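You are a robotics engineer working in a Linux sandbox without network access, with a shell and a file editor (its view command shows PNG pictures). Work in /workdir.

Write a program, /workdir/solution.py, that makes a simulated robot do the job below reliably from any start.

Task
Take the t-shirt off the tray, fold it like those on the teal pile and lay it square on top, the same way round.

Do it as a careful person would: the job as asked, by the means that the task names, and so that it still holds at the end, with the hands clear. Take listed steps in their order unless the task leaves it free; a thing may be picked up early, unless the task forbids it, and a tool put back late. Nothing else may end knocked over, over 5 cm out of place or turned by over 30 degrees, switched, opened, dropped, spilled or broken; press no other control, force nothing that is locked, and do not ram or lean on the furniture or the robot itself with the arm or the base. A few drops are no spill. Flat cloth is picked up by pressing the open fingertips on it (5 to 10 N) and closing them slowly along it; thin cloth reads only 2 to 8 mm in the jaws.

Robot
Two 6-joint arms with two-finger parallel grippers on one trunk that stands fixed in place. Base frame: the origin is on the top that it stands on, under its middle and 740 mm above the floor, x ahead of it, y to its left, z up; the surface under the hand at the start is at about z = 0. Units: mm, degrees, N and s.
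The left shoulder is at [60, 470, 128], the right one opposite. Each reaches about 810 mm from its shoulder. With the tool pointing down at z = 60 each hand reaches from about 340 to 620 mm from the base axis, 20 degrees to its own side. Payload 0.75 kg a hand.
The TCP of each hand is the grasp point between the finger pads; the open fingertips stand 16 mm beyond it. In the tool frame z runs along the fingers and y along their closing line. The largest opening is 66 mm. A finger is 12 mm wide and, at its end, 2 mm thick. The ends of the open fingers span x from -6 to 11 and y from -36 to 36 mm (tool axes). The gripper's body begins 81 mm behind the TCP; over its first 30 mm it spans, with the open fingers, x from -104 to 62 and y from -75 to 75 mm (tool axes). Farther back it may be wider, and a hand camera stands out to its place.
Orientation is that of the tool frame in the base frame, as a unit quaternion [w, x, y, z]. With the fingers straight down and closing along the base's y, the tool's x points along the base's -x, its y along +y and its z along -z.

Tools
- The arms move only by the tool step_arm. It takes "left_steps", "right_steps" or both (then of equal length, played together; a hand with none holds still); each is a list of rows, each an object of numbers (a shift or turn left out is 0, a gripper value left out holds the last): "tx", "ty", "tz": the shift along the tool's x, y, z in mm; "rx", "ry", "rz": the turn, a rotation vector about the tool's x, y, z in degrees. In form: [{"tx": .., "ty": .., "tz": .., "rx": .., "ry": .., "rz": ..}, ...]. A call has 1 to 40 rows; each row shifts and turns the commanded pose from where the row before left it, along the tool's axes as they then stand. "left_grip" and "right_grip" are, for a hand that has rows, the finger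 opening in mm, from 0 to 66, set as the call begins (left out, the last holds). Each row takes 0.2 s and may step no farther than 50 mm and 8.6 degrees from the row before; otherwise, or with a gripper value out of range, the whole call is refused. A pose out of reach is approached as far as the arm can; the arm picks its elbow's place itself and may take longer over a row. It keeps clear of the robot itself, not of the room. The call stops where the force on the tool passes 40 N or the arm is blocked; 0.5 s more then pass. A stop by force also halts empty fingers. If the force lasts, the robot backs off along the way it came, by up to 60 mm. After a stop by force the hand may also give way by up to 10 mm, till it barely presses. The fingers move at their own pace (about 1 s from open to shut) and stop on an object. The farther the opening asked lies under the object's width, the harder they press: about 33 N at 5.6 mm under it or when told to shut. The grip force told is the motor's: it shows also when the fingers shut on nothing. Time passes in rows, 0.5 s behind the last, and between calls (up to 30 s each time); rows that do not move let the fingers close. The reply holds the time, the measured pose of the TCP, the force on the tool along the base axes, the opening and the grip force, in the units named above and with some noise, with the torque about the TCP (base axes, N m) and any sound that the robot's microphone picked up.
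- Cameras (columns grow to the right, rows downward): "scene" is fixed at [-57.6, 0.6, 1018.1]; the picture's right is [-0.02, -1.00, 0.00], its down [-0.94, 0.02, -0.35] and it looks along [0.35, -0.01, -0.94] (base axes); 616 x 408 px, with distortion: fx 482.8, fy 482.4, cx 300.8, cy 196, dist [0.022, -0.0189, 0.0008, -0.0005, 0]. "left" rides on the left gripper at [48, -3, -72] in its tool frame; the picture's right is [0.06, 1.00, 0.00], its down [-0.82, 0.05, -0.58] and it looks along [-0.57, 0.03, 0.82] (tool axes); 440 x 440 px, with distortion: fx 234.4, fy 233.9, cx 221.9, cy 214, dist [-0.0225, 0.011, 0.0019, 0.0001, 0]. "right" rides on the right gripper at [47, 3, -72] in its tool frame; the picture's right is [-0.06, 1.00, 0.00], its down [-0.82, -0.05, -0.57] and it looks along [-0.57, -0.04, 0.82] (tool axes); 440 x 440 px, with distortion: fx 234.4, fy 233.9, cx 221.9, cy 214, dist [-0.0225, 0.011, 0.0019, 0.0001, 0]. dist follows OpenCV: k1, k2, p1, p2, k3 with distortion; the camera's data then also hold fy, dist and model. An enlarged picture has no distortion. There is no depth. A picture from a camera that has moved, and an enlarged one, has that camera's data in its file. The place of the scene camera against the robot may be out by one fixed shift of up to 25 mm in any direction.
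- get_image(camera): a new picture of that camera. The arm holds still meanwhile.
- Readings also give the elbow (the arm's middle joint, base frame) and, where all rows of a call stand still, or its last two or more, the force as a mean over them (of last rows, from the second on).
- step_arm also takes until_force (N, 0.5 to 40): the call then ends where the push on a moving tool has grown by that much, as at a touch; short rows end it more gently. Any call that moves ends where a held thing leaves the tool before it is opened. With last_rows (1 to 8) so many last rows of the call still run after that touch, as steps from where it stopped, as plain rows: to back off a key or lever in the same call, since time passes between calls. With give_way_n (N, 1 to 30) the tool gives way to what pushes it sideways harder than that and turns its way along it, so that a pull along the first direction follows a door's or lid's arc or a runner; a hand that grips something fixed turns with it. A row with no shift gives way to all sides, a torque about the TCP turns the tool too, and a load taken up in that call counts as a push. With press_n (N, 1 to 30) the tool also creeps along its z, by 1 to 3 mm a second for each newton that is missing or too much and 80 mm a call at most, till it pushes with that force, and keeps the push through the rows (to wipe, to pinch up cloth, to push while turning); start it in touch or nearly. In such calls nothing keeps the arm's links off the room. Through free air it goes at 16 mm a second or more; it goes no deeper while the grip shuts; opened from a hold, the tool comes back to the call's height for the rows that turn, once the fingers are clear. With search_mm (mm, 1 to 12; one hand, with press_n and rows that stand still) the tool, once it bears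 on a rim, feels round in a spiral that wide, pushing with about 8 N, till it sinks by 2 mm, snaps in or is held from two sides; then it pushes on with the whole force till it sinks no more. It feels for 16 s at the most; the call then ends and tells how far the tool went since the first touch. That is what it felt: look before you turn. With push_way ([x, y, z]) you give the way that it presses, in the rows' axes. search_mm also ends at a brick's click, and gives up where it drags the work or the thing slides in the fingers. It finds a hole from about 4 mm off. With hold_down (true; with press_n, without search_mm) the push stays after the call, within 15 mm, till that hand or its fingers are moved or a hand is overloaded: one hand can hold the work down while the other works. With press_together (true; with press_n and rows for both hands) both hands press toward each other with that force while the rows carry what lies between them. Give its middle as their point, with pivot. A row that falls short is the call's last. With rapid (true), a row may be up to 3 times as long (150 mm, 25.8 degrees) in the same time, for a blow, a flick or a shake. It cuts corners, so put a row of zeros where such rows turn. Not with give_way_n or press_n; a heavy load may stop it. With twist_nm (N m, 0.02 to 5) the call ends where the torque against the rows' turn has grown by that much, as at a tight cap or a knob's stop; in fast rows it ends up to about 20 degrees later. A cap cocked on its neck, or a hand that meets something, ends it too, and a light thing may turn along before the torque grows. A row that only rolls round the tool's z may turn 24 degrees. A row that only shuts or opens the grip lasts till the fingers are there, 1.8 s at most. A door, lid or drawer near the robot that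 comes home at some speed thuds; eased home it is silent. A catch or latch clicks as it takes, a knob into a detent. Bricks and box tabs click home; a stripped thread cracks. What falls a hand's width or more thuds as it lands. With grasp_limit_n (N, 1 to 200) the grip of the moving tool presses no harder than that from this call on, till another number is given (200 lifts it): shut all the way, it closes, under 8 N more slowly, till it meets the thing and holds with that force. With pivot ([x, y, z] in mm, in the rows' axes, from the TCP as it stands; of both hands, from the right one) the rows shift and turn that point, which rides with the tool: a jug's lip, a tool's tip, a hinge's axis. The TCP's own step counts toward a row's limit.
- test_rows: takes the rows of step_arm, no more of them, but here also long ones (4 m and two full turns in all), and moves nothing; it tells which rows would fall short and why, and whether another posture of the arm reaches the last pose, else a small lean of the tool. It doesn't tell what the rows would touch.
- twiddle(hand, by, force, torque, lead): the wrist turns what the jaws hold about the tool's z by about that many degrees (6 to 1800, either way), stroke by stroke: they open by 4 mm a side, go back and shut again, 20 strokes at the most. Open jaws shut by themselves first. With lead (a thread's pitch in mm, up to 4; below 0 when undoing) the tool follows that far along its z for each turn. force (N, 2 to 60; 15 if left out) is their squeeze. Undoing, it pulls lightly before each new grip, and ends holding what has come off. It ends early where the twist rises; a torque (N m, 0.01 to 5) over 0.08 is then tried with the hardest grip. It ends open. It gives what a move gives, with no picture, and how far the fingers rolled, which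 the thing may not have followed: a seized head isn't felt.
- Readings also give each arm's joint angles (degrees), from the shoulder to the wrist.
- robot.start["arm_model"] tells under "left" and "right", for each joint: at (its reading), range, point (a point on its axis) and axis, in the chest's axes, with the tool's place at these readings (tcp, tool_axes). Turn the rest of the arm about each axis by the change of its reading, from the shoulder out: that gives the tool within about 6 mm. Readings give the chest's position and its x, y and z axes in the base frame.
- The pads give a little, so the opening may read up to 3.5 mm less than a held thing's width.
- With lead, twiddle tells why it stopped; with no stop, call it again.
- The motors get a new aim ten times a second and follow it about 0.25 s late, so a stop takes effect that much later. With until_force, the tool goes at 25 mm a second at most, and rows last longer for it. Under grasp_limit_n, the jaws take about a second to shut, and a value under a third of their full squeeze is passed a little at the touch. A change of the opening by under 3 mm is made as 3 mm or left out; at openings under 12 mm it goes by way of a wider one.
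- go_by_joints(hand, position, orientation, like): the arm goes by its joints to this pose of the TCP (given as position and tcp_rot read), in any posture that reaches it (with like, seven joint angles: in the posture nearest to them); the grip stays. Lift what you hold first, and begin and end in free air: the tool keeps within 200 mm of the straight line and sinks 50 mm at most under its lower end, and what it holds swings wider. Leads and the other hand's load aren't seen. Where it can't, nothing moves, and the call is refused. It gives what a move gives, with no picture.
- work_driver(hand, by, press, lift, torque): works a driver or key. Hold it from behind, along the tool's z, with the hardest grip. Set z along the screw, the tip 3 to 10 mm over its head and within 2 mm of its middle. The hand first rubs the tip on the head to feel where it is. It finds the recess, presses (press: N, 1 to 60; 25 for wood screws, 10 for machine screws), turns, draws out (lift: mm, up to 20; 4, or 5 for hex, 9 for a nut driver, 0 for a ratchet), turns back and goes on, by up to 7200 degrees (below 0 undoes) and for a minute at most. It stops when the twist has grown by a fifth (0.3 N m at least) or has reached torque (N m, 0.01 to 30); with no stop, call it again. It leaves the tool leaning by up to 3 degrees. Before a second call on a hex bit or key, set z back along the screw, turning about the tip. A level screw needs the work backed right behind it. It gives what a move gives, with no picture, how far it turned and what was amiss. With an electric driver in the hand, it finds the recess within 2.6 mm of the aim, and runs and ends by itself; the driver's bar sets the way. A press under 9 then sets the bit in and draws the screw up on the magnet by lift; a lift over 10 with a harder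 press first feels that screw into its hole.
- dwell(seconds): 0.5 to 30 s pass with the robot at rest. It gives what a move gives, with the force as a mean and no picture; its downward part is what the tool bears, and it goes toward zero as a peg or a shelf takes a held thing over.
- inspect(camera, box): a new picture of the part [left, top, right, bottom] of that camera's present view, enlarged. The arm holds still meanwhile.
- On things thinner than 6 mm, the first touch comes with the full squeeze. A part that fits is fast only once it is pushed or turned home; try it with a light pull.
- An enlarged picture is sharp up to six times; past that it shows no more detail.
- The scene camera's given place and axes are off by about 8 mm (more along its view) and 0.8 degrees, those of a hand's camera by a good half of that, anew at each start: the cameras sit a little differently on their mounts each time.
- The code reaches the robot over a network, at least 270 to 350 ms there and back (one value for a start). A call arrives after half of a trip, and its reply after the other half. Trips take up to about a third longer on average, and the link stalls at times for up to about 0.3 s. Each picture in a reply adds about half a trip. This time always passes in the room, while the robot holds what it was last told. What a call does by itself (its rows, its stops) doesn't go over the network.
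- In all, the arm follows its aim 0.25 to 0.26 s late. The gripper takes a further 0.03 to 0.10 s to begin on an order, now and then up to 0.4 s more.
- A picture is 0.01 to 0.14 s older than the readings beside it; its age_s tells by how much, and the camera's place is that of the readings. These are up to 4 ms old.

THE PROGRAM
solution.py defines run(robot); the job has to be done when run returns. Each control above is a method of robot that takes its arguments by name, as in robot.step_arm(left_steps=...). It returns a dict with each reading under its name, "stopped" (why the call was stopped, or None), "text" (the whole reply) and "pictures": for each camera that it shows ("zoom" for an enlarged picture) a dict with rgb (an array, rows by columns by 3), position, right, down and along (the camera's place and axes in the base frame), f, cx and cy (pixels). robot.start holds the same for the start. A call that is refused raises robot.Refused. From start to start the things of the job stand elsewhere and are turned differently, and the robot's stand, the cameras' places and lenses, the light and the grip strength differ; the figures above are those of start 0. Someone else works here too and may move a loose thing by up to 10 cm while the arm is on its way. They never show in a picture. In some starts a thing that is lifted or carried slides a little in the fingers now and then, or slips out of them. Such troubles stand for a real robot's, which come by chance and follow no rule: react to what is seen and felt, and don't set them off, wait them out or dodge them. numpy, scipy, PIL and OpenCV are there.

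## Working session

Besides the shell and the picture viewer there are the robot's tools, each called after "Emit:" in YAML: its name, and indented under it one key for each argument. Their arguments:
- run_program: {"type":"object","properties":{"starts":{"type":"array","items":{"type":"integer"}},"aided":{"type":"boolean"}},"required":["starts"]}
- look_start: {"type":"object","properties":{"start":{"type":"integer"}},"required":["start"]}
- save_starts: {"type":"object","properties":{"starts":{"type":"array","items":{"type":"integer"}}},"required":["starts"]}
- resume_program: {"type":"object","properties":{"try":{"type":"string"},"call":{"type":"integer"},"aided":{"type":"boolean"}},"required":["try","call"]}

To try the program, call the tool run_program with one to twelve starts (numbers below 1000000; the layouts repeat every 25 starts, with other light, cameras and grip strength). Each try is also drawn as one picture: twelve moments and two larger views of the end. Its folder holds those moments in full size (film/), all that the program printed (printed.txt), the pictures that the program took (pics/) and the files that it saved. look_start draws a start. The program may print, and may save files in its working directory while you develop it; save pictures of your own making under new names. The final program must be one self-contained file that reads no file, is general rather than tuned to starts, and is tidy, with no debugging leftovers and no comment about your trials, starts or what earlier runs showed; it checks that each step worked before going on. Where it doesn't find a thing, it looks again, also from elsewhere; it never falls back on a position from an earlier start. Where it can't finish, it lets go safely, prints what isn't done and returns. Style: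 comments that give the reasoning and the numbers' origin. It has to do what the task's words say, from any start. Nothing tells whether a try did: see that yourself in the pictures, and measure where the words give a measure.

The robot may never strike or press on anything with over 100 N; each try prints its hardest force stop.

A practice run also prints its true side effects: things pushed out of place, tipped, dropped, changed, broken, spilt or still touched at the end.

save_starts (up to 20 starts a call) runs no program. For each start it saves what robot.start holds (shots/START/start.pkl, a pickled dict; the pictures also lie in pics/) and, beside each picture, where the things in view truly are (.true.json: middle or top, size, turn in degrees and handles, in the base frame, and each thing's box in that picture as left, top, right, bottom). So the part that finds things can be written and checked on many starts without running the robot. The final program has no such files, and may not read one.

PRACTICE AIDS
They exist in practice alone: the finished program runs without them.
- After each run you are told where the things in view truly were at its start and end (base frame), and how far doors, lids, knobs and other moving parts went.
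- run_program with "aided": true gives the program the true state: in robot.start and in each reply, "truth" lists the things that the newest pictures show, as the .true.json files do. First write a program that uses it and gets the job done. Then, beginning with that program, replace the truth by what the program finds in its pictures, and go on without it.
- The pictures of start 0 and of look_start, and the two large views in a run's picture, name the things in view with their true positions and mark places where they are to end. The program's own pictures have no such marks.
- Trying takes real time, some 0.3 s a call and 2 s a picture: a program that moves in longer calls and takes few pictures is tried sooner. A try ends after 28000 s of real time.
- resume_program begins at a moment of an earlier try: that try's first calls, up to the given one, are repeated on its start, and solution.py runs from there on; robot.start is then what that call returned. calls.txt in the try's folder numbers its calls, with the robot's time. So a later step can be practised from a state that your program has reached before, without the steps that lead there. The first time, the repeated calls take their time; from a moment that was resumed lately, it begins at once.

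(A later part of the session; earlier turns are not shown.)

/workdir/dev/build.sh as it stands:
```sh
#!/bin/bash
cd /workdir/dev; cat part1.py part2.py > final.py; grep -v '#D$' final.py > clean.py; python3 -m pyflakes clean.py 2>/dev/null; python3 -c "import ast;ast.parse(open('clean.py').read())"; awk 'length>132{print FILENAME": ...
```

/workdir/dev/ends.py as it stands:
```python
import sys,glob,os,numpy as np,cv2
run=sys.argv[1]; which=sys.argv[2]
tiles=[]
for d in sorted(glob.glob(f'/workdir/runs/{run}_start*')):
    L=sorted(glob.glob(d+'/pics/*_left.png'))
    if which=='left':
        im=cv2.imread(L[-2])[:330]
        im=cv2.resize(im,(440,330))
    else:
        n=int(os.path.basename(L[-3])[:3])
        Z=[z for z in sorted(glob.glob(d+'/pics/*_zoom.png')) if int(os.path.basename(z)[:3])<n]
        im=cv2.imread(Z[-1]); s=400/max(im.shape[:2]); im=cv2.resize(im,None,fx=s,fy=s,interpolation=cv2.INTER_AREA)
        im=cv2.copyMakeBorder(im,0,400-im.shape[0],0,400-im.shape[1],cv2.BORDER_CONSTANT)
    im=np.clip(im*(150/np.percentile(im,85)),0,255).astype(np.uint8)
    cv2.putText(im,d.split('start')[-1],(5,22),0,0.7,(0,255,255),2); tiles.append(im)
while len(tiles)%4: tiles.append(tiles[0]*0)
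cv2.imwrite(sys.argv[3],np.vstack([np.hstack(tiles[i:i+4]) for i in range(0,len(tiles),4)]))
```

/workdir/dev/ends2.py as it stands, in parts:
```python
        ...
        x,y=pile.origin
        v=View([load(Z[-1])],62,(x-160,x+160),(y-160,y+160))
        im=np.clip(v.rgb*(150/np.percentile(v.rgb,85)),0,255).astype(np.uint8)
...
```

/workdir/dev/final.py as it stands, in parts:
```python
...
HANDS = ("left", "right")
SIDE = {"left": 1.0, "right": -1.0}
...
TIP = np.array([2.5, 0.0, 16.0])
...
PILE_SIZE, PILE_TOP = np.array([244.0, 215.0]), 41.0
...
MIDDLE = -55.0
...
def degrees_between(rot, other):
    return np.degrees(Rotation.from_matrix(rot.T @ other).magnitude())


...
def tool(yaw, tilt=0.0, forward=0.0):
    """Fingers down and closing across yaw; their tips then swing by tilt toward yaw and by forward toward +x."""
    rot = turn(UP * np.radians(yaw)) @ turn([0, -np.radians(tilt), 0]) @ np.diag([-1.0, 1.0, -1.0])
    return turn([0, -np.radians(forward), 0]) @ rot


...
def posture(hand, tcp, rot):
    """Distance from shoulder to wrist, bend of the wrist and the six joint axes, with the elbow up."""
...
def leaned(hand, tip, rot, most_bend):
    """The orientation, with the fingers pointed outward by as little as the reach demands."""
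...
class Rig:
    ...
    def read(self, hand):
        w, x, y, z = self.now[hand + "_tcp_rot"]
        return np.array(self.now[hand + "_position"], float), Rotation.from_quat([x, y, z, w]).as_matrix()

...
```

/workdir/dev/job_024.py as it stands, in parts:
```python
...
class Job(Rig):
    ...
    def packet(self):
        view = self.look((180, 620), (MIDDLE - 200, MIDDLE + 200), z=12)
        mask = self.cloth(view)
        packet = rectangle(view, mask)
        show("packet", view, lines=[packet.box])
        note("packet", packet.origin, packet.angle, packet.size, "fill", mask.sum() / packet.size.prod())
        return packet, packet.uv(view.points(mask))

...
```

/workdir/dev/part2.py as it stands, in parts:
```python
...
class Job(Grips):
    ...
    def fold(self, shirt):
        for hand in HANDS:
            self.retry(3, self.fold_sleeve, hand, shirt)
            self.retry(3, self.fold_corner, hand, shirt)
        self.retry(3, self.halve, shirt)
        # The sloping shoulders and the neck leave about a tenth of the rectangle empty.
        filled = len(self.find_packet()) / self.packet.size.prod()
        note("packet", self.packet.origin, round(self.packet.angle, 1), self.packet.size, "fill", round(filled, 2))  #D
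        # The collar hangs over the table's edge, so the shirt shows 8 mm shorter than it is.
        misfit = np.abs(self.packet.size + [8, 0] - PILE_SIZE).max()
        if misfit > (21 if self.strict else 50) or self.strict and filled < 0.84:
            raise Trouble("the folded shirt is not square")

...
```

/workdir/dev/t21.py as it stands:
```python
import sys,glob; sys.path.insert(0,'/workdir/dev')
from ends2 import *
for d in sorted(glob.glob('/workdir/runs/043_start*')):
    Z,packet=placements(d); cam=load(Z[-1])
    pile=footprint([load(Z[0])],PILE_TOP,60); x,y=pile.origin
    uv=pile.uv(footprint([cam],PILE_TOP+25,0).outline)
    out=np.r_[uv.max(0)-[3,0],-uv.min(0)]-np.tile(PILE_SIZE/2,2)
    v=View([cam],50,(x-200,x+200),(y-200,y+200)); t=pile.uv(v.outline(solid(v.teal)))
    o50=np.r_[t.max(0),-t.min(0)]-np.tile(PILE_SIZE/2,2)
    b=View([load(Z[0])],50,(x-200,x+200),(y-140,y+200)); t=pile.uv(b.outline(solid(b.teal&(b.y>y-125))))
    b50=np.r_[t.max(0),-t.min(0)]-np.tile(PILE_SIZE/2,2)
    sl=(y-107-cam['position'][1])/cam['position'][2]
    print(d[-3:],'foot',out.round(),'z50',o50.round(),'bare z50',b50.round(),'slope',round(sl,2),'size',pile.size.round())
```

```bash
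cd /workdir/dev; python3 - <<'EOF'
s=open('part2.py').read()
s=s.replace("so the shirt shows 8 mm shorter than it is.","so the shirt shows about 12 mm shorter than it is.").replace("self.packet.size + [8, 0] - PILE_SIZE","self.packet.size + [12, 0] - PILE_SIZE")
open('part2.py','w').write(s)
EOF
./build.sh; python3 - <<'EOF'
from final import *
for x in (524,534,560,574,590):
    o=[]
    for h in HANDS:
        tip=np.array([x,MIDDLE+7+SIDE[h]*75,36.]); rot=tool(180+SIDE[h]*90,33)
        r=leaned(h,tip,rot,118); o.append((h,round(degrees_between(rot,r),1),[round(v) for v in posture(h,tip-r@TIP,r)[:2]]))
    print(x,o)
EOF
grep -n "TROUBLE halve" -B4 /workdir/runs/041_start74/log.txt | cut -c1-330; grep -h "\] laid" /workdir/runs/041_start*/log.txt | cut -c1-90 | head -30; grep -l "TROUBLE halve an arm" /workdir/runs/0[34]*/log.txt
```

```text
1373 clean.py
524 [('left', np.float64(0.0), [575, 63]), ('right', np.float64(0.0), [526, 59])]
534 [('left', np.float64(0.0), [583, 66]), ('right', np.float64(0.0), [535, 60])]
560 [('left', np.float64(5.3), [587, 63]), ('right', np.float64(0.0), [558, 65])]
574 [('left', np.float64(8.7), [588, 60]), ('right', np.float64(0.0), [571, 68])]
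590 [('left', np.float64(13.2), [588, 56]), ('right', np.float64(0.0), [585, 72])]
145-[196 425s 2175r]    l [287.8 209.7 325.5] F[-1.9  0.6  2.3] g65.9/0
146-[198 430s 2181r]    l [296.5 538.  242.4] F[-4.6 -1.9 -3.7] g65.9/0
147-[198 430s 2181r] strip [[-95.0, 106.0], [-94.0, 104.0], [-96.0, 102.0], [-91.0, 92.0], [-83.0, 84.0]] [201.  198.1 198.1 183.  167. ]
148-[199 435s 2185r]    l [90.7 15.8 37.7] F[-0.3 -1.8  3.8] g35.8/0 r [  89.4 -122.1   33.6] F[1.9 0.9 3.9] g35.8/0 left hand out of reach, approached as far as the arm can: row 17 (row 17: the arm would meet the robot's body; short by 4.0 mm and 0.0 degrees)
149:[199 435s 2185r] TROUBLE halve an arm fell short of its way
[86 207s 1280r] laid [561.3 -48.5] -179.1 [469.2 474.5 482.7] 347 228 4
[239 619s 3524r] laid [557.4 -55.2] 180.0 [479.5 477.5 477.4] 346 223 3
[202 546s 3503r] laid [533.4 -30. ] -173.7 [446.6 456.6 461. ] 330 222 7
[239 641s 3779r] laid [555.3 -52.7] 180.0 [481.3 476.3 481.3] 351 224 1
[92 229s 1570r] laid [560.9 -55.5] -179.7 [483.4 480.9 476.6] 341 222 1
[85 212s 1264r] laid [559.5 -54.6] 179.7 [474.2 472.5 472.7] 343 223 1
[83 204s 1221r] laid [553.3 -44. ] -178.6 [479.1 482.3 473.7] 340 215 3
[244 631s 3390r] laid [530.6 -31.5] 178.6 [442.9 447.9 449.6] 320 165 3
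[276 738s 3796r] laid [556.6 -49.2] -179.5 [468.4 472.7 469. ] 338 218 9
[217 508s 2786r] laid [543.6  31.3] -170.9 [448.4 471.6 494.7] 315 204 8
[254 602s 3104r] laid [560.4 -13.5] -175.5 [483.5 484.4 490. ] 348 212 8
[291 696s 3415r] laid [559.3 -41.8] -179.0 [481.9 480.5 482.9] 346 224 9
[85 208s 1199r] laid [559.  -44.7] -178.2 [470.6 479.4 482.9] 341 219 8
[85 214s 1250r] laid [557.9 -44.4] -178.6 [481.9 484.2 486.4] 342 228 1
[229 608s 3379r] laid [536.8 -30. ] -179.0 [450.6 453.  460.4] 335 221 7
[249 673s 3620r] laid [555.2 -34.7] -177.0 [479.  485.6 486.8] 337 225 8
[118 266s 1541r] laid [554.9 -54.8] 179.8 [469.5 470.9 471.5] 345 222 5
[375 860s 3571r] laid [509.3 -82.7] 171.9 [431.2 434.7 436.9] 295 194 19
[117 262s 1283r] laid [562.8 -36. ] -177.8 [483.1 488.3 485.5] 349 228 6
[84 200s 1335r] laid [558.3 -41. ] -178.4 [478.8 482.7 487.2] 342 218 3
[274 743s 4161r] laid [556.1 -55.8] -179.8 [482.7 482.1 482.5] 340 216 1
[84 206s 1242r] laid [557.1 -54.4] -179.7 [463.4 476.2 481. ] 342 219 1
/workdir/runs/032_start133/log.txt
/workdir/runs/041_start74/log.txt
```

```bash
cd /workdir/dev; timeout 300 python3 t10.py 21 2>&1 | tail -1; cd /workdir; cp dev/clean.py solution.py; cp dev/final.py dev/final_044.py; python3 -c "import solution; print('ok')"; grep -n "#D\|note(\|show(" solution.py | head; diff dev/clean_043.py solution.py
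```

```text
done 227
ok
49c49
< LENIENT_AFTER, GIVE_UP_AFTER = 2000.0, 2700.0
---
> LENIENT_AFTER, GIVE_UP_AFTER = 2200.0, 2850.0
367a368,379
> def overhang(pile, outline):
>     """How far an outline passes the pile's far, left, near and right edge."""
>     uv = pile.uv(outline)
>     return np.r_[uv.max(0), -uv.min(0)] - np.tile(PILE_SIZE / 2, 2)
> 
> 
> def silhouette(cams, beyond):
>     """The outline of a pile left of y = beyond, redrawn at half the height of one more shirt on it."""
>     view = View(cams, PILE_TOP + 9, (90, 560), (beyond, 840))
>     return view.outline(solid(view.teal))
> 
> 
804a817
>     bare = None      # the overhang that the pile seems to have by itself, seen aslant
1117,1118c1130,1131
<         # The hem lands a centimetre left of the middle: its right corner lies uppermost and opens the most when hung.
<         at_top, hem = extent(uv, 1, 60).mean() - 10, extent(uv, 1, 435)
---
>         # The hem lands a little left of the middle: its right corner is turned in last and opens the most when hung.
>         at_top, hem = extent(uv, 1, 60).mean() - 7, extent(uv, 1, 435)
1124,1125c1137,1138
<         # The round fold of four layers takes up 16 mm of the pile's length.
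<         line = PILE_LENGTH + 16
---
>         # The round fold of four layers takes up 11 mm of the length.
>         line = PILE_LENGTH + 11
1158c1171,1173
<         if np.abs(self.packet.size - PILE_SIZE).max() > (21 if self.strict else 50) or self.strict and filled < 0.84:
---
>         # The collar hangs over the table's edge, so the shirt shows about 12 mm shorter than it is.
>         misfit = np.abs(self.packet.size + [12, 0] - PILE_SIZE).max()
>         if misfit > (21 if self.strict else 50) or self.strict and filled < 0.84:
1198a1214
>         self.bare = overhang(self.pile, silhouette(view.cams, edge + 8))
1261c1277
<         # The fingers hold 24 mm inside the fold. The lane ends under them; it aims right of the collar's place,
---
>         # The fingers hold 26 mm inside the fold. The lane ends under them; it lies a little right of the pile's middle,
1263,1264c1279,1280
<         length = PILE_LENGTH - 24
<         lane = Frame(self.pile.xy(length - PILE_LENGTH / 2, 3), self.pile.angle + 2)
---
>         length = PILE_LENGTH - 26
>         lane = Frame(self.pile.xy(length - PILE_LENGTH / 2, -2), self.pile.angle + 0.7)
1305,1307c1321,1325
<         uv = self.pile.uv(footprint(view.cams, PILE_TOP + 25, 0).outline)
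<         # Per side, how far the outline passes the pile's. The thick fold at the far end shows 3 mm too far out.
<         out = np.r_[uv.max(0) - [3, 0], -uv.min(0)] - np.tile(PILE_SIZE / 2, 2)
---
>         # The thick fold at the far end shows 3 mm too far out.
>         out = overhang(self.pile, footprint(view.cams, PILE_TOP + 25, 0).outline) - [3, 0, 0, 0]
>         # The footprint hides part of what hangs over at the other sides; that shows where the silhouette has grown.
>         aloft = overhang(self.pile, silhouette(view.cams, 0))
>         out[1:] = np.where(aloft > self.bare + 3, np.maximum(out, aloft), out)[1:]
1311c1329
<         centred = abs(neck[0] - PILE_NECK + 4) < 22 and abs(neck[1]) < 20 and abs(slant) < 9
---
>         centred = abs(neck[0] - PILE_NECK + 3) < 20 and abs(neck[1]) < 20 and abs(slant) < 9
1320c1338
<         if self.stacked and self.now["clock"] > LENIENT_AFTER + 500:
---
>         if self.stacked and self.now["clock"] > LENIENT_AFTER:
```

Emit:
run_program:
  starts: [212,213,214,215,216,217,218,219,220,221,222,223]

```text
start 212: the program ran to its end; ended at 444 s after 182 calls; force stops 0; side effects: none; picture: runs/044_start212/film.png
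truly, at the start (base frame, mm): teal t-shirt middle [299.0, -127.0, 32.0], its own corners (two of the hem, then the upper outer ends) [[411.0, -143.0, 6.0], [282.0, -69.0, 5.0], [289.0, -87.0, 24.0], [358.0, -194.0, 5.0]], the middle of its top edge [228.0, -129.0, 9.0], 21% lying open; folded teal t-shirt middle [321.0, 583.0, 31.0], turned 91.0 degrees; folded teal t-shirt middle [313.0, 578.0, 10.0], turned 89.0 degrees; laundry tray middle [297.0, -128.0, 11.0], turned 108.0 degrees
truly, at the end (base frame, mm): teal t-shirt middle [331.0, 585.0, 57.0], its own corners (two of the hem, then the upper outer ends) [[239.0, 506.0, 46.0], [238.0, 634.0, 58.0], [293.0, 652.0, 66.0], [276.0, 597.0, 58.0]], the middle of its top edge [214.0, 589.0, 43.0], 27% lying open; laundry tray middle [295.0, -135.0, 11.0], turned 107.0 degrees; folded teal t-shirt middle [319.0, 577.0, 31.0], turned 89.0 degrees; folded teal t-shirt middle [311.0, 576.0, 10.0], turned 89.0 degrees
393 s: the shirt lies on the pile (out by 4 mm, collar off by 11 mm, turned by -2 degrees)

start 213: the program ran to its end; ended at 451 s after 180 calls; force stops 0; side effects: none; picture: runs/044_start213/film.png
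truly, at the start (base frame, mm): teal t-shirt middle [297.0, -231.0, 32.0], its own corners (two of the hem, then the upper outer ends) [[406.0, -260.0, 6.0], [286.0, -172.0, 5.0], [291.0, -190.0, 24.0], [348.0, -304.0, 5.0]], the middle of its top edge [226.0, -225.0, 9.0], 21% lying open; folded teal t-shirt middle [321.0, 583.0, 31.0], turned 91.0 degrees; folded teal t-shirt middle [313.0, 578.0, 10.0], turned 89.0 degrees; laundry tray middle [295.0, -232.0, 11.0], turned 102.0 degrees
truly, at the end (base frame, mm): teal t-shirt middle [333.0, 593.0, 55.0], its own corners (two of the hem, then the upper outer ends) [[230.0, 516.0, 52.0], [227.0, 648.0, 53.0], [282.0, 654.0, 55.0], [283.0, 540.0, 56.0]], the middle of its top edge [209.0, 589.0, 44.0], 28% lying open; laundry tray middle [300.0, -224.0, 11.0], turned 98.0 degrees; folded teal t-shirt middle [323.0, 586.0, 31.0], turned 92.0 degrees; folded teal t-shirt middle [309.0, 581.0, 10.0], turned 91.0 degrees
400 s: the shirt lies on the pile (out by 11 mm, collar off by 8 mm, turned by -0 degrees)

start 214: the program ran to its end; ended at 454 s after 179 calls; force stops 0; side effects: none; picture: runs/044_start214/film.png
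truly, at the start (base frame, mm): teal t-shirt middle [265.0, -196.0, 32.0], its own corners (two of the hem, then the upper outer ends) [[347.0, -274.0, 6.0], [284.0, -138.0, 5.0], [280.0, -157.0, 24.0], [275.0, -284.0, 5.0]], the middle of its top edge [206.0, -156.0, 9.0], 21% lying open; folded teal t-shirt middle [321.0, 583.0, 31.0], turned 91.0 degrees; folded teal t-shirt middle [313.0, 578.0, 10.0], turned 89.0 degrees; laundry tray middle [263.0, -196.0, 11.0], turned 73.0 degrees
truly, at the end (base frame, mm): teal t-shirt middle [335.0, 583.0, 55.0], its own corners (two of the hem, then the upper outer ends) [[227.0, 510.0, 50.0], [252.0, 599.0, 56.0], [279.0, 625.0, 66.0], [270.0, 563.0, 60.0]], the middle of its top edge [210.0, 591.0, 44.0], 26% lying open; laundry tray middle [259.0, -204.0, 11.0], turned 72.0 degrees; folded teal t-shirt middle [326.0, 581.0, 31.0], turned 88.0 degrees; folded teal t-shirt middle [318.0, 580.0, 10.0], turned 88.0 degrees
403 s: the shirt lies on the pile (out by 4 mm, collar off by 5 mm, turned by -1 degrees)

start 215: the program ran to its end; ended at 958 s after 351 calls; force stops 0; side effects: none; picture: runs/044_start215/film.png
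truly, at the start (base frame, mm): teal t-shirt middle [272.0, -146.0, 32.0], its own corners (two of the hem, then the upper outer ends) [[367.0, -206.0, 6.0], [280.0, -85.0, 5.0], [279.0, -105.0, 24.0], [298.0, -231.0, 5.0]], the middle of its top edge [207.0, -118.0, 9.0], 21% lying open; folded teal t-shirt middle [321.0, 583.0, 31.0], turned 91.0 degrees; folded teal t-shirt middle [313.0, 578.0, 10.0], turned 89.0 degrees; laundry tray middle [270.0, -146.0, 11.0], turned 84.0 degrees
truly, at the end (base frame, mm): teal t-shirt middle [341.0, 584.0, 56.0], its own corners (two of the hem, then the upper outer ends) [[240.0, 549.0, 54.0], [227.0, 630.0, 47.0], [292.0, 626.0, 62.0], [295.0, 542.0, 59.0]], the middle of its top edge [215.0, 593.0, 43.0], 27% lying open; laundry tray middle [266.0, -149.0, 11.0], turned 85.0 degrees; folded teal t-shirt middle [328.0, 585.0, 31.0], turned 91.0 degrees; folded teal t-shirt middle [315.0, 581.0, 10.0], turned 89.0 degrees
451 s, fold and stack: the shirt is not square on the pile (out by 16 mm, collar off by 16 mm, turned by -2 degrees)
907 s: the shirt lies on the pile (out by 6 mm, collar off by 14 mm, turned by -1 degrees)

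start 216: the program ran to its end; ended at 463 s after 184 calls; force stops 0; side effects: none; picture: runs/044_start216/film.png
truly, at the start (base frame, mm): teal t-shirt middle [292.0, -145.0, 32.0], its own corners (two of the hem, then the upper outer ends) [[373.0, -222.0, 6.0], [311.0, -87.0, 5.0], [306.0, -106.0, 24.0], [301.0, -233.0, 5.0]], the middle of its top edge [233.0, -105.0, 9.0], 21% lying open; folded teal t-shirt middle [321.0, 583.0, 31.0], turned 91.0 degrees; folded teal t-shirt middle [313.0, 578.0, 10.0], turned 89.0 degrees; laundry tray middle [289.0, -144.0, 11.0], turned 73.0 degrees
truly, at the end (base frame, mm): teal t-shirt middle [350.0, 577.0, 56.0], its own corners (two of the hem, then the upper outer ends) [[247.0, 478.0, 47.0], [266.0, 618.0, 52.0], [298.0, 648.0, 65.0], [289.0, 524.0, 53.0]], the middle of its top edge [222.0, 600.0, 43.0], 29% lying open; laundry tray middle [290.0, -155.0, 11.0], turned 70.0 degrees; folded teal t-shirt middle [330.0, 573.0, 10.0], turned 86.0 degrees
410 s: the shirt lies on the pile (out by 11 mm, collar off by 22 mm, turned by -4 degrees)

start 217: the program ran to its end; ended at 468 s after 187 calls; force stops 0; side effects: none; picture: runs/044_start217/film.png
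truly, at the start (base frame, mm): teal t-shirt middle [287.0, -216.0, 32.0], its own corners (two of the hem, then the upper outer ends) [[397.0, -244.0, 6.0], [276.0, -156.0, 5.0], [281.0, -175.0, 24.0], [339.0, -288.0, 5.0]], the middle of its top edge [216.0, -210.0, 9.0], 21% lying open; folded teal t-shirt middle [321.0, 583.0, 31.0], turned 91.0 degrees; folded teal t-shirt middle [313.0, 578.0, 10.0], turned 89.0 degrees; laundry tray middle [285.0, -217.0, 11.0], turned 102.0 degrees
truly, at the end (base frame, mm): teal t-shirt middle [328.0, 580.0, 55.0], its own corners (two of the hem, then the upper outer ends) [[225.0, 514.0, 49.0], [218.0, 648.0, 46.0], [284.0, 565.0, 56.0], [273.0, 529.0, 66.0]], the middle of its top edge [204.0, 579.0, 43.0], 28% lying open; laundry tray middle [282.0, -222.0, 11.0], turned 103.0 degrees; folded teal t-shirt middle [321.0, 580.0, 31.0], turned 91.0 degrees; folded teal t-shirt middle [310.0, 576.0, 10.0], turned 91.0 degrees
417 s: the shirt lies on the pile (out by 6 mm, collar off by 11 mm, turned by 1 degrees)

start 218: the program ran to its end; ended at 429 s after 177 calls; force stops 0; side effects: none; picture: runs/044_start218/film.png
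truly, at the start (base frame, mm): teal t-shirt middle [297.0, -144.0, 32.0], its own corners (two of the hem, then the upper outer ends) [[401.0, -189.0, 6.0], [295.0, -84.0, 5.0], [297.0, -103.0, 24.0], [337.0, -224.0, 5.0]], the middle of its top edge [228.0, -128.0, 9.0], 21% lying open; folded teal t-shirt middle [321.0, 583.0, 31.0], turned 91.0 degrees; folded teal t-shirt middle [313.0, 578.0, 10.0], turned 89.0 degrees; laundry tray middle [295.0, -145.0, 11.0], turned 93.0 degrees
truly, at the end (base frame, mm): teal t-shirt middle [314.0, 581.0, 57.0], its own corners (two of the hem, then the upper outer ends) [[220.0, 496.0, 43.0], [187.0, 646.0, 47.0], [266.0, 599.0, 52.0], [273.0, 542.0, 62.0]], the middle of its top edge [199.0, 567.0, 45.0], 27% lying open; laundry tray middle [292.0, -150.0, 11.0], turned 95.0 degrees; folded teal t-shirt middle [303.0, 581.0, 31.0], turned 96.0 degrees; folded teal t-shirt middle [289.0, 572.0, 10.0], turned 95.0 degrees
381 s: the shirt lies on the pile (out by 10 mm, collar off by 13 mm, turned by 5 degrees)

start 219: the program ran to its end; ended at 453 s after 184 calls; force stops 0; side effects: none; picture: runs/044_start219/film.png
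truly, at the start (base frame, mm): teal t-shirt middle [265.0, -167.0, 32.0], its own corners (two of the hem, then the upper outer ends) [[375.0, -193.0, 6.0], [252.0, -108.0, 5.0], [258.0, -127.0, 24.0], [318.0, -239.0, 5.0]], the middle of its top edge [194.0, -163.0, 9.0], 21% lying open; folded teal t-shirt middle [321.0, 583.0, 31.0], turned 91.0 degrees; folded teal t-shirt middle [313.0, 578.0, 10.0], turned 89.0 degrees; laundry tray middle [263.0, -168.0, 11.0], turned 104.0 degrees
truly, at the end (base frame, mm): teal t-shirt middle [319.0, 579.0, 57.0], its own corners (two of the hem, then the upper outer ends) [[215.0, 508.0, 53.0], [211.0, 612.0, 47.0], [275.0, 643.0, 63.0], [264.0, 521.0, 65.0]], the middle of its top edge [205.0, 581.0, 46.0], 25% lying open; laundry tray middle [278.0, -176.0, 11.0], turned 96.0 degrees; folded teal t-shirt middle [305.0, 577.0, 31.0], turned 95.0 degrees; folded teal t-shirt middle [289.0, 570.0, 10.0], turned 93.0 degrees
279 s, fold corner: there is nothing in the fingers
402 s: the shirt lies on the pile (out by 6 mm, collar off by 17 mm, turned by -1 degrees)

start 220: the program ran to its end; ended at 458 s after 179 calls; force stops 0; side effects: none; picture: runs/044_start220/film.png
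truly, at the start (base frame, mm): teal t-shirt middle [270.0, -181.0, 32.0], its own corners (two of the hem, then the upper outer ends) [[370.0, -234.0, 6.0], [273.0, -121.0, 5.0], [274.0, -140.0, 24.0], [304.0, -264.0, 5.0]], the middle of its top edge [203.0, -159.0, 9.0], 21% lying open; folded teal t-shirt middle [321.0, 583.0, 31.0], turned 91.0 degrees; folded teal t-shirt middle [313.0, 578.0, 10.0], turned 89.0 degrees; laundry tray middle [268.0, -182.0, 11.0], turned 89.0 degrees
truly, at the end (base frame, mm): teal t-shirt middle [331.0, 589.0, 57.0], its own corners (two of the hem, then the upper outer ends) [[234.0, 531.0, 49.0], [235.0, 622.0, 50.0], [269.0, 610.0, 62.0], [289.0, 549.0, 51.0]], the middle of its top edge [213.0, 574.0, 43.0], 27% lying open; laundry tray middle [269.0, -187.0, 11.0], turned 89.0 degrees; folded teal t-shirt middle [319.0, 590.0, 31.0], turned 95.0 degrees; folded teal t-shirt middle [302.0, 581.0, 10.0], turned 93.0 degrees
408 s: the shirt lies on the pile (out by 12 mm, collar off by 6 mm, turned by 1 degrees)

start 221: the program ran to its end; ended at 438 s after 185 calls; force stops 0; side effects: none; picture: runs/044_start221/film.png
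truly, at the start (base frame, mm): teal t-shirt middle [262.0, -160.0, 32.0], its own corners (two of the hem, then the upper outer ends) [[372.0, -182.0, 6.0], [247.0, -101.0, 5.0], [253.0, -119.0, 24.0], [316.0, -230.0, 5.0]], the middle of its top edge [190.0, -157.0, 9.0], 21% lying open; folded teal t-shirt middle [321.0, 583.0, 31.0], turned 91.0 degrees; folded teal t-shirt middle [313.0, 578.0, 10.0], turned 89.0 degrees; laundry tray middle [259.0, -161.0, 11.0], turned 105.0 degrees
truly, at the end (base frame, mm): teal t-shirt middle [317.0, 586.0, 55.0], its own corners (two of the hem, then the upper outer ends) [[243.0, 505.0, 46.0], [234.0, 628.0, 56.0], [257.0, 621.0, 59.0], [254.0, 522.0, 54.0]], the middle of its top edge [188.0, 569.0, 35.0], 29% lying open; laundry tray middle [265.0, -165.0, 11.0], turned 101.0 degrees; folded teal t-shirt middle [312.0, 589.0, 31.0], turned 97.0 degrees; folded teal t-shirt middle [297.0, 578.0, 10.0], turned 94.0 degrees
389 s: the shirt lies on the pile (out by 11 mm, collar off by 20 mm, turned by 2 degrees)

start 222: the program ran to its end; ended at 450 s after 182 calls; force stops 0; side effects: none; picture: runs/044_start222/film.png
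truly, at the start (base frame, mm): teal t-shirt middle [306.0, -166.0, 32.0], its own corners (two of the hem, then the upper outer ends) [[411.0, -208.0, 6.0], [303.0, -106.0, 5.0], [306.0, -125.0, 24.0], [348.0, -245.0, 5.0]], the middle of its top edge [237.0, -151.0, 9.0], 21% lying open; folded teal t-shirt middle [321.0, 583.0, 31.0], turned 91.0 degrees; folded teal t-shirt middle [313.0, 578.0, 10.0], turned 89.0 degrees; laundry tray middle [304.0, -167.0, 11.0], turned 95.0 degrees
truly, at the end (base frame, mm): teal t-shirt middle [334.0, 588.0, 56.0], its own corners (two of the hem, then the upper outer ends) [[228.0, 516.0, 47.0], [231.0, 642.0, 46.0], [286.0, 621.0, 54.0], [272.0, 553.0, 57.0]], the middle of its top edge [211.0, 586.0, 43.0], 28% lying open; laundry tray middle [304.0, -175.0, 11.0], turned 94.0 degrees; folded teal t-shirt middle [322.0, 583.0, 31.0], turned 92.0 degrees; folded teal t-shirt middle [310.0, 577.0, 10.0], turned 91.0 degrees
401 s: the shirt lies on the pile (out by 6 mm, collar off by 9 mm, turned by -0 degrees)

start 223: the program ran to its end; ended at 447 s after 180 calls; force stops 0; side effects: none; picture: runs/044_start223/film.png
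truly, at the start (base frame, mm): teal t-shirt middle [279.0, -197.0, 32.0], its own corners (two of the hem, then the upper outer ends) [[384.0, -238.0, 6.0], [276.0, -136.0, 5.0], [278.0, -155.0, 24.0], [321.0, -275.0, 5.0]], the middle of its top edge [209.0, -182.0, 9.0], 21% lying open; folded teal t-shirt middle [321.0, 583.0, 31.0], turned 91.0 degrees; folded teal t-shirt middle [313.0, 578.0, 10.0], turned 89.0 degrees; laundry tray middle [277.0, -197.0, 11.0], turned 95.0 degrees
truly, at the end (base frame, mm): teal t-shirt middle [355.0, 580.0, 56.0], its own corners (two of the hem, then the upper outer ends) [[238.0, 528.0, 50.0], [271.0, 637.0, 52.0], [304.0, 644.0, 67.0], [316.0, 600.0, 55.0]], the middle of its top edge [229.0, 587.0, 44.0], 28% lying open; laundry tray middle [282.0, -198.0, 11.0], turned 93.0 degrees; folded teal t-shirt middle [338.0, 578.0, 31.0], turned 83.0 degrees; folded teal t-shirt middle [331.0, 580.0, 10.0], turned 83.0 degrees
400 s: the shirt lies on the pile (out by 10 mm, collar off by 4 mm, turned by 0 degrees)
```

```bash
cd /workdir; python3 - <<'EOF'
import numpy as np
E={212:([331,585],[[239,506],[238,634]],[214,589],[319,577,89],[311,576,89],[297,-128,108],[295,-135,107]),
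213:([333,593],[[230,516],[227,648]],[209,589],[323,586,92],[309,581,91],[295,-232,102],[300,-224,98]),
214:([335,583],[[227,510],[252,599]],[210,591],[326,581,88],[318,580,88],[263,-196,73],[259,-204,72]),
215:([341,584],[[240,549],[227,630]],[215,593],[328,585,91],[315,581,89],[270,-146,84],[266,-149,85]),
216:([350,577],[[247,478],[266,618]],[222,600],None,[330,573,86],[289,-144,73],[290,-155,70]),
217:([328,580],[[225,514],[218,648]],[204,579],[321,580,91],[310,576,91],[285,-217,102],[282,-222,103]),
218:([314,581],[[220,496],[187,646]],[199,567],[303,581,96],[289,572,95],[295,-145,93],[292,-150,95]),
219:([319,579],[[215,508],[211,612]],[205,581],[305,577,95],[289,570,93],[263,-168,104],[278,-176,96]),
220:([331,589],[[234,531],[235,622]],[213,574],[319,590,95],[302,581,93],[268,-182,89],[269,-187,89]),
221:([317,586],[[243,505],[234,628]],[188,569],[312,589,97],[297,578,94],[259,-161,105],[265,-165,101]),
222:([334,588],[[228,516],[231,642]],[211,586],[322,583,92],[310,577,91],[304,-167,95],[304,-175,94]),
223:([355,580],[[238,528],[271,637]],[229,587],[338,578,83],[331,580,83],[277,-197,95],[282,-198,93])}
for k,(m,h,n,p,q,t0,t1) in E.items():
    est=p is None
    if est: p=[q[0]+10,q[1]+3,q[2]+1]
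    a=np.radians(p[2]-90); R=np.array([[np.cos(a),np.sin(a)],[-np.sin(a),np.cos(a)]])
    f=lambda x:((np.array(x)-p[:2])@R.T).round().tolist()
    print(k,'(upper pile shirt hidden, estimated)' if est else '','mid',f(m),'neck',f(n),'hem',f(h),'pile moved',round(np.hypot(p[0]-321,p[1]-583)),round(np.hypot(q[0]-313,q[1]-578)),'turn',q[2]-89,'tray',round(np.hypot(t0[0]-t1[0],t0[1]-t1[1])),t1[2]-t0[2])
EOF
sed -i 's/v=View(\[load(Z\[-1\])\],62/v=View([load(Z[-1])],55/' dev/ends2.py; python3 dev/ends2.py 044 >/dev/null; python3 dev/ends.py 044 left v2.png; sed 's/043/044/' dev/t21.py > /tmp/t21.py; python3 /tmp/t21.py
```

```text
212  mid [12.0, 8.0] neck [-105.0, 10.0] hem [[-79.0, -72.0], [-82.0, 56.0]] pile moved 6 3 turn 0 tray 7 -1
213  mid [10.0, 7.0] neck [-114.0, 7.0] hem [[-95.0, -67.0], [-94.0, 65.0]] pile moved 4 5 turn 2 tray 9 -4
214  mid [9.0, 2.0] neck [-116.0, 6.0] hem [[-96.0, -74.0], [-75.0, 15.0]] pile moved 5 5 turn -1 tray 9 -1
215  mid [13.0, -1.0] neck [-113.0, 10.0] hem [[-89.0, -34.0], [-100.0, 47.0]] pile moved 7 4 turn 0 tray 5 1
216 (upper pile shirt hidden, estimated) mid [10.0, 2.0] neck [-119.0, 18.0] hem [[-88.0, -103.0], [-76.0, 38.0]] pile moved 20 18 turn -3 tray 11 -3
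217  mid [7.0, -0.0] neck [-117.0, 1.0] hem [[-97.0, -64.0], [-102.0, 70.0]] pile moved 3 4 turn 2 tray 6 1
218  mid [11.0, -1.0] neck [-105.0, -3.0] hem [[-91.0, -76.0], [-109.0, 77.0]] pile moved 18 25 turn 6 tray 6 2
219  mid [14.0, 1.0] neck [-99.0, 13.0] hem [[-96.0, -61.0], [-91.0, 43.0]] pile moved 17 25 turn 4 tray 17 -8
220  mid [12.0, -2.0] neck [-107.0, -7.0] hem [[-90.0, -51.0], [-81.0, 39.0]] pile moved 7 11 turn 4 tray 5 0
221  mid [5.0, -4.0] neck [-126.0, -5.0] hem [[-79.0, -75.0], [-73.0, 48.0]] pile moved 11 16 turn 5 tray 7 -4
222  mid [12.0, 5.0] neck [-111.0, 7.0] hem [[-96.0, -64.0], [-89.0, 62.0]] pile moved 1 3 turn 2 tray 8 -1
223  mid [17.0, 4.0] neck [-109.0, -4.0] hem [[-93.0, -62.0], [-74.0, 50.0]] pile moved 18 18 turn -6 tray 5 -2
212 foot [ 7.  1. -4. -4.] z50 [14.  5.  6.  6.] bare z50 [ -8. -10.   5.   7.] slope 0.21 size [235. 210.]
213 foot [ 8.  9. -4. -1.] z50 [16. 12.  9.  3.] bare z50 [-9. -7.  9.  4.] slope 0.13 size [237. 213.]
214 foot [ 3. -4. -3.  1.] z50 [ 9. -2.  4.  4.] bare z50 [-10.  -9.   2.  -0.] slope 0.08 size [232. 209.]
215 foot [ 8. -4. -2.  4.] z50 [14. -2.  3.  6.] bare z50 [-5. -8.  3.  0.] slope 0.05 size [241. 208.]
216 foot [ 4. -2.  4. 11.] z50 [ 9. -0.  8. 12.] bare z50 [-9. -8. -3. -2.] slope 0.05 size [231. 207.]
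217 foot [-2.  4.  1. -0.] z50 [ 4.  5.  5. -0.] bare z50 [-9. -6. -1. -3.] slope -0.02 size [236. 209.]
218 foot [ 8. -2. -2. -2.] z50 [15. -0.  7. -0.] bare z50 [-10.  -7.   7.   0.] slope 0.09 size [239. 211.]
219 foot [ 9. -1. -3. -2.] z50 [15.  1.  1.  2.] bare z50 [-4. -6.  1.  3.] slope 0.12 size [237. 213.]
220 foot [ 5. -4. -4.  9.] z50 [11. -2.  0. 13.] bare z50 [-5. -8.  0.  2.] slope 0.11 size [236. 210.]
221 foot [3. 4. 3. 5.] z50 [10.  7. 12.  9.] bare z50 [-9. -7.  3.  2.] slope 0.11 size [233. 211.]
222 foot [ 7.  6. -2. -2.] z50 [14.  7.  6. -1.] bare z50 [-10.  -4.   7.  -0.] slope 0.03 size [240. 214.]
223 foot [10. -0. -4.  9.] z50 [16.  3.  4. 14.] bare z50 [-8. -7.  2.  3.] slope 0.1 size [235. 212.]
```

View /workdir/v.png

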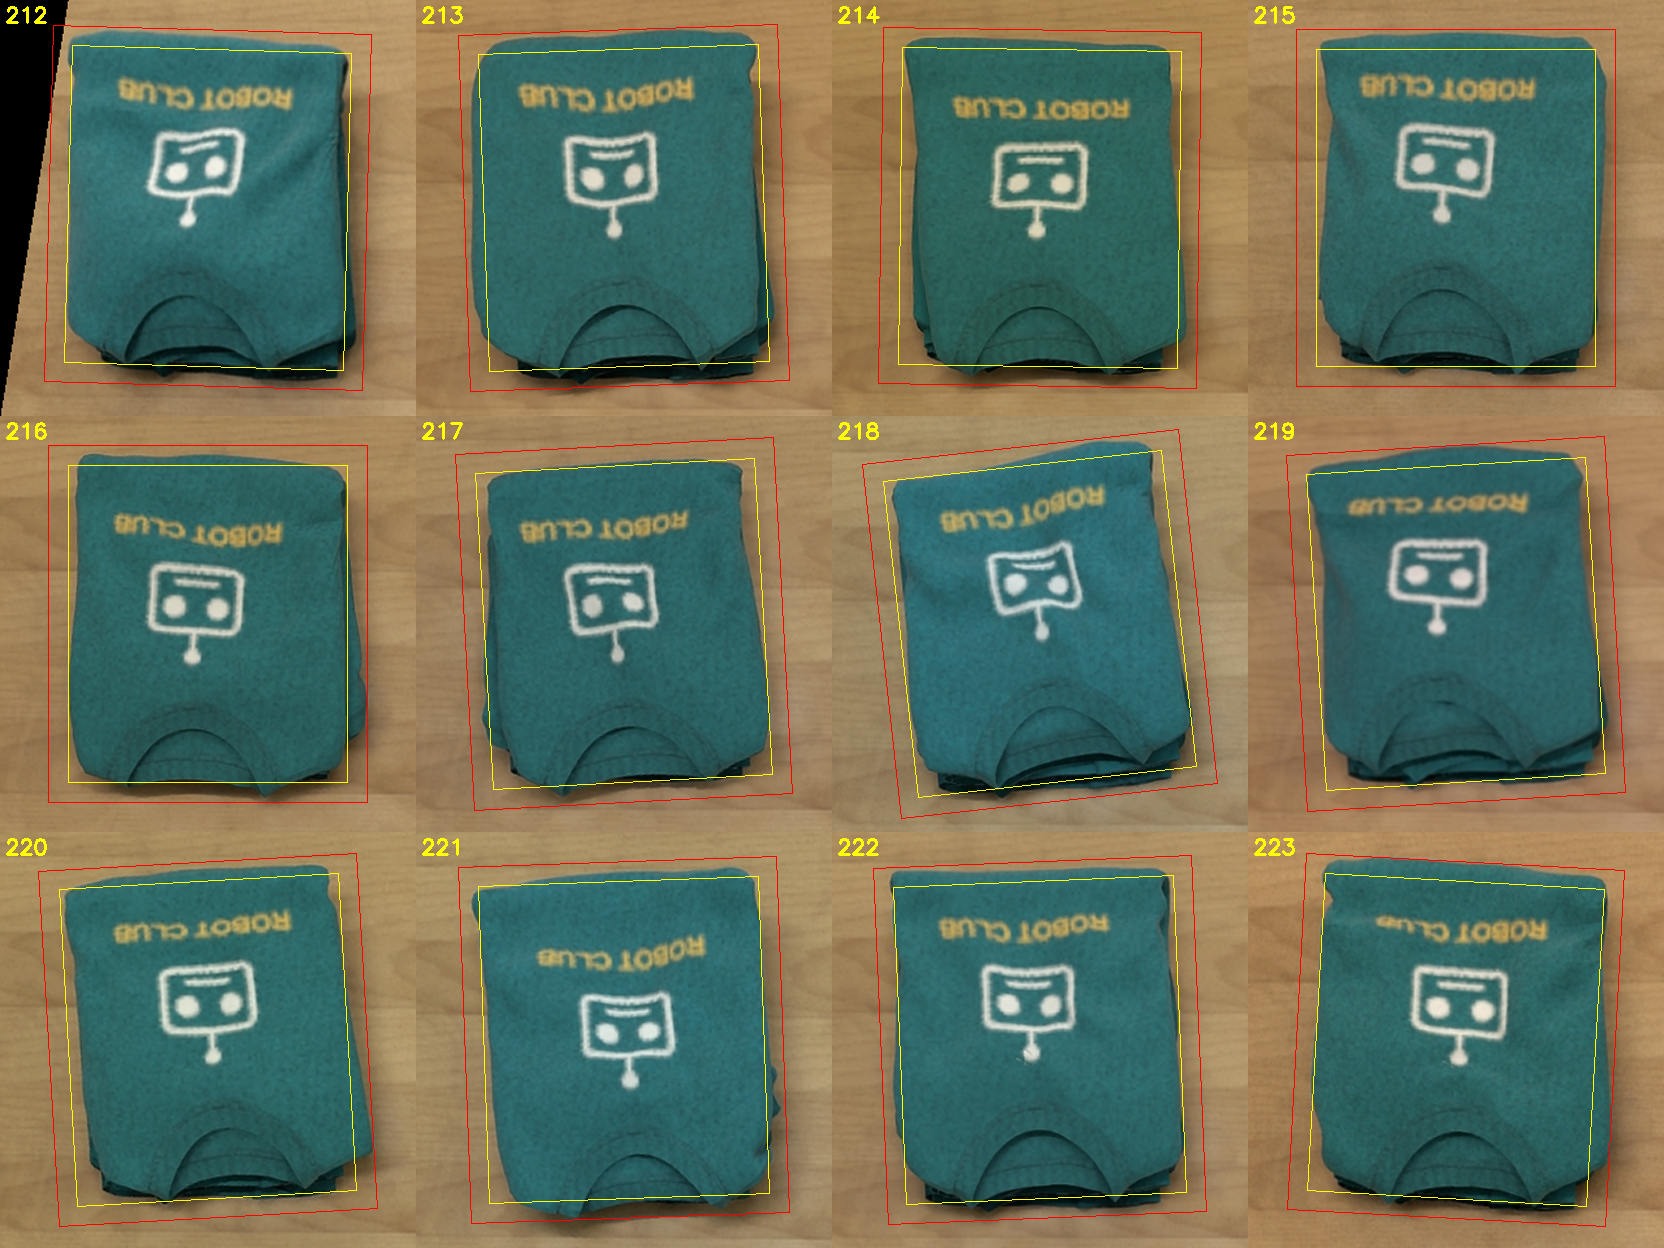

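View /workdir/v2.png

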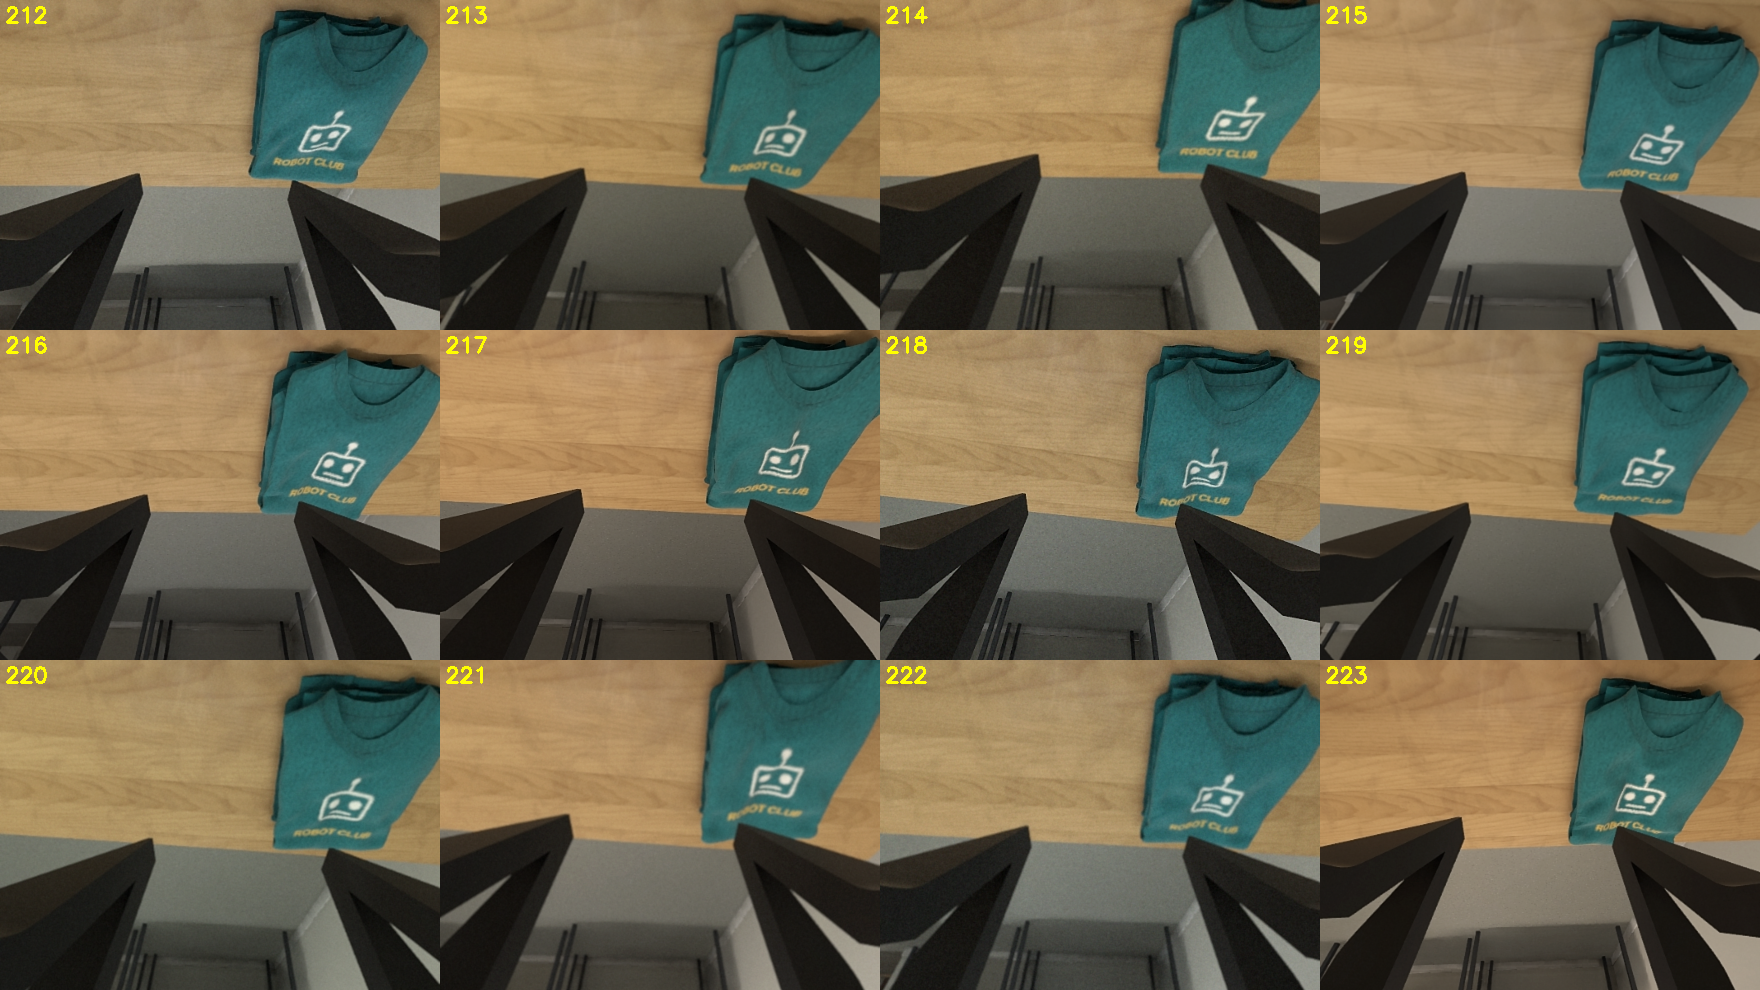

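```bash
cd /workdir; cmp solution.py runs/044_start212/solution.py && echo same; grep -n "^import\|^from" solution.py; grep -nE "open\(|pickle|truth|imwrite|imread|sys\.|os\.|#D|TODO" solution.py; grep -niE "#.*(trial|earlier|run [0-9]|start [0-9]|tuned|debug|practice)" solution.py; grep -n "print(" solution.py | grep -v "find_print\|footprint"; wc -l solution.py; cat runs/044_start*/printed.txt | grep -v "lies on the pile"
```

```text
same
13:import cv2
14:import numpy as np
15:from scipy import ndimage
16:from scipy.optimize import least_squares, minimize
17:from scipy.spatial import cKDTree
18:from scipy.spatial.transform import Rotation
1287:        # The hands start 25 mm short of the edge and go forward about as far as they sink, so that nothing drags.
804:                print(f"{self.now['clock']:.0f} s, {step.__name__.replace('_', ' ')}: {fault}")
1333:        print(f"{self.now['clock']:.0f} s: the shirt lies on the pile ({report})")
1373:            print(f"Not done: {failure}. ({fault})")
1373 solution.py
451 s, fold and stack: the shirt is not square on the pile (out by 16 mm, collar off by 16 mm, turned by -2 degrees)
279 s, fold corner: there is nothing in the fingers
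```

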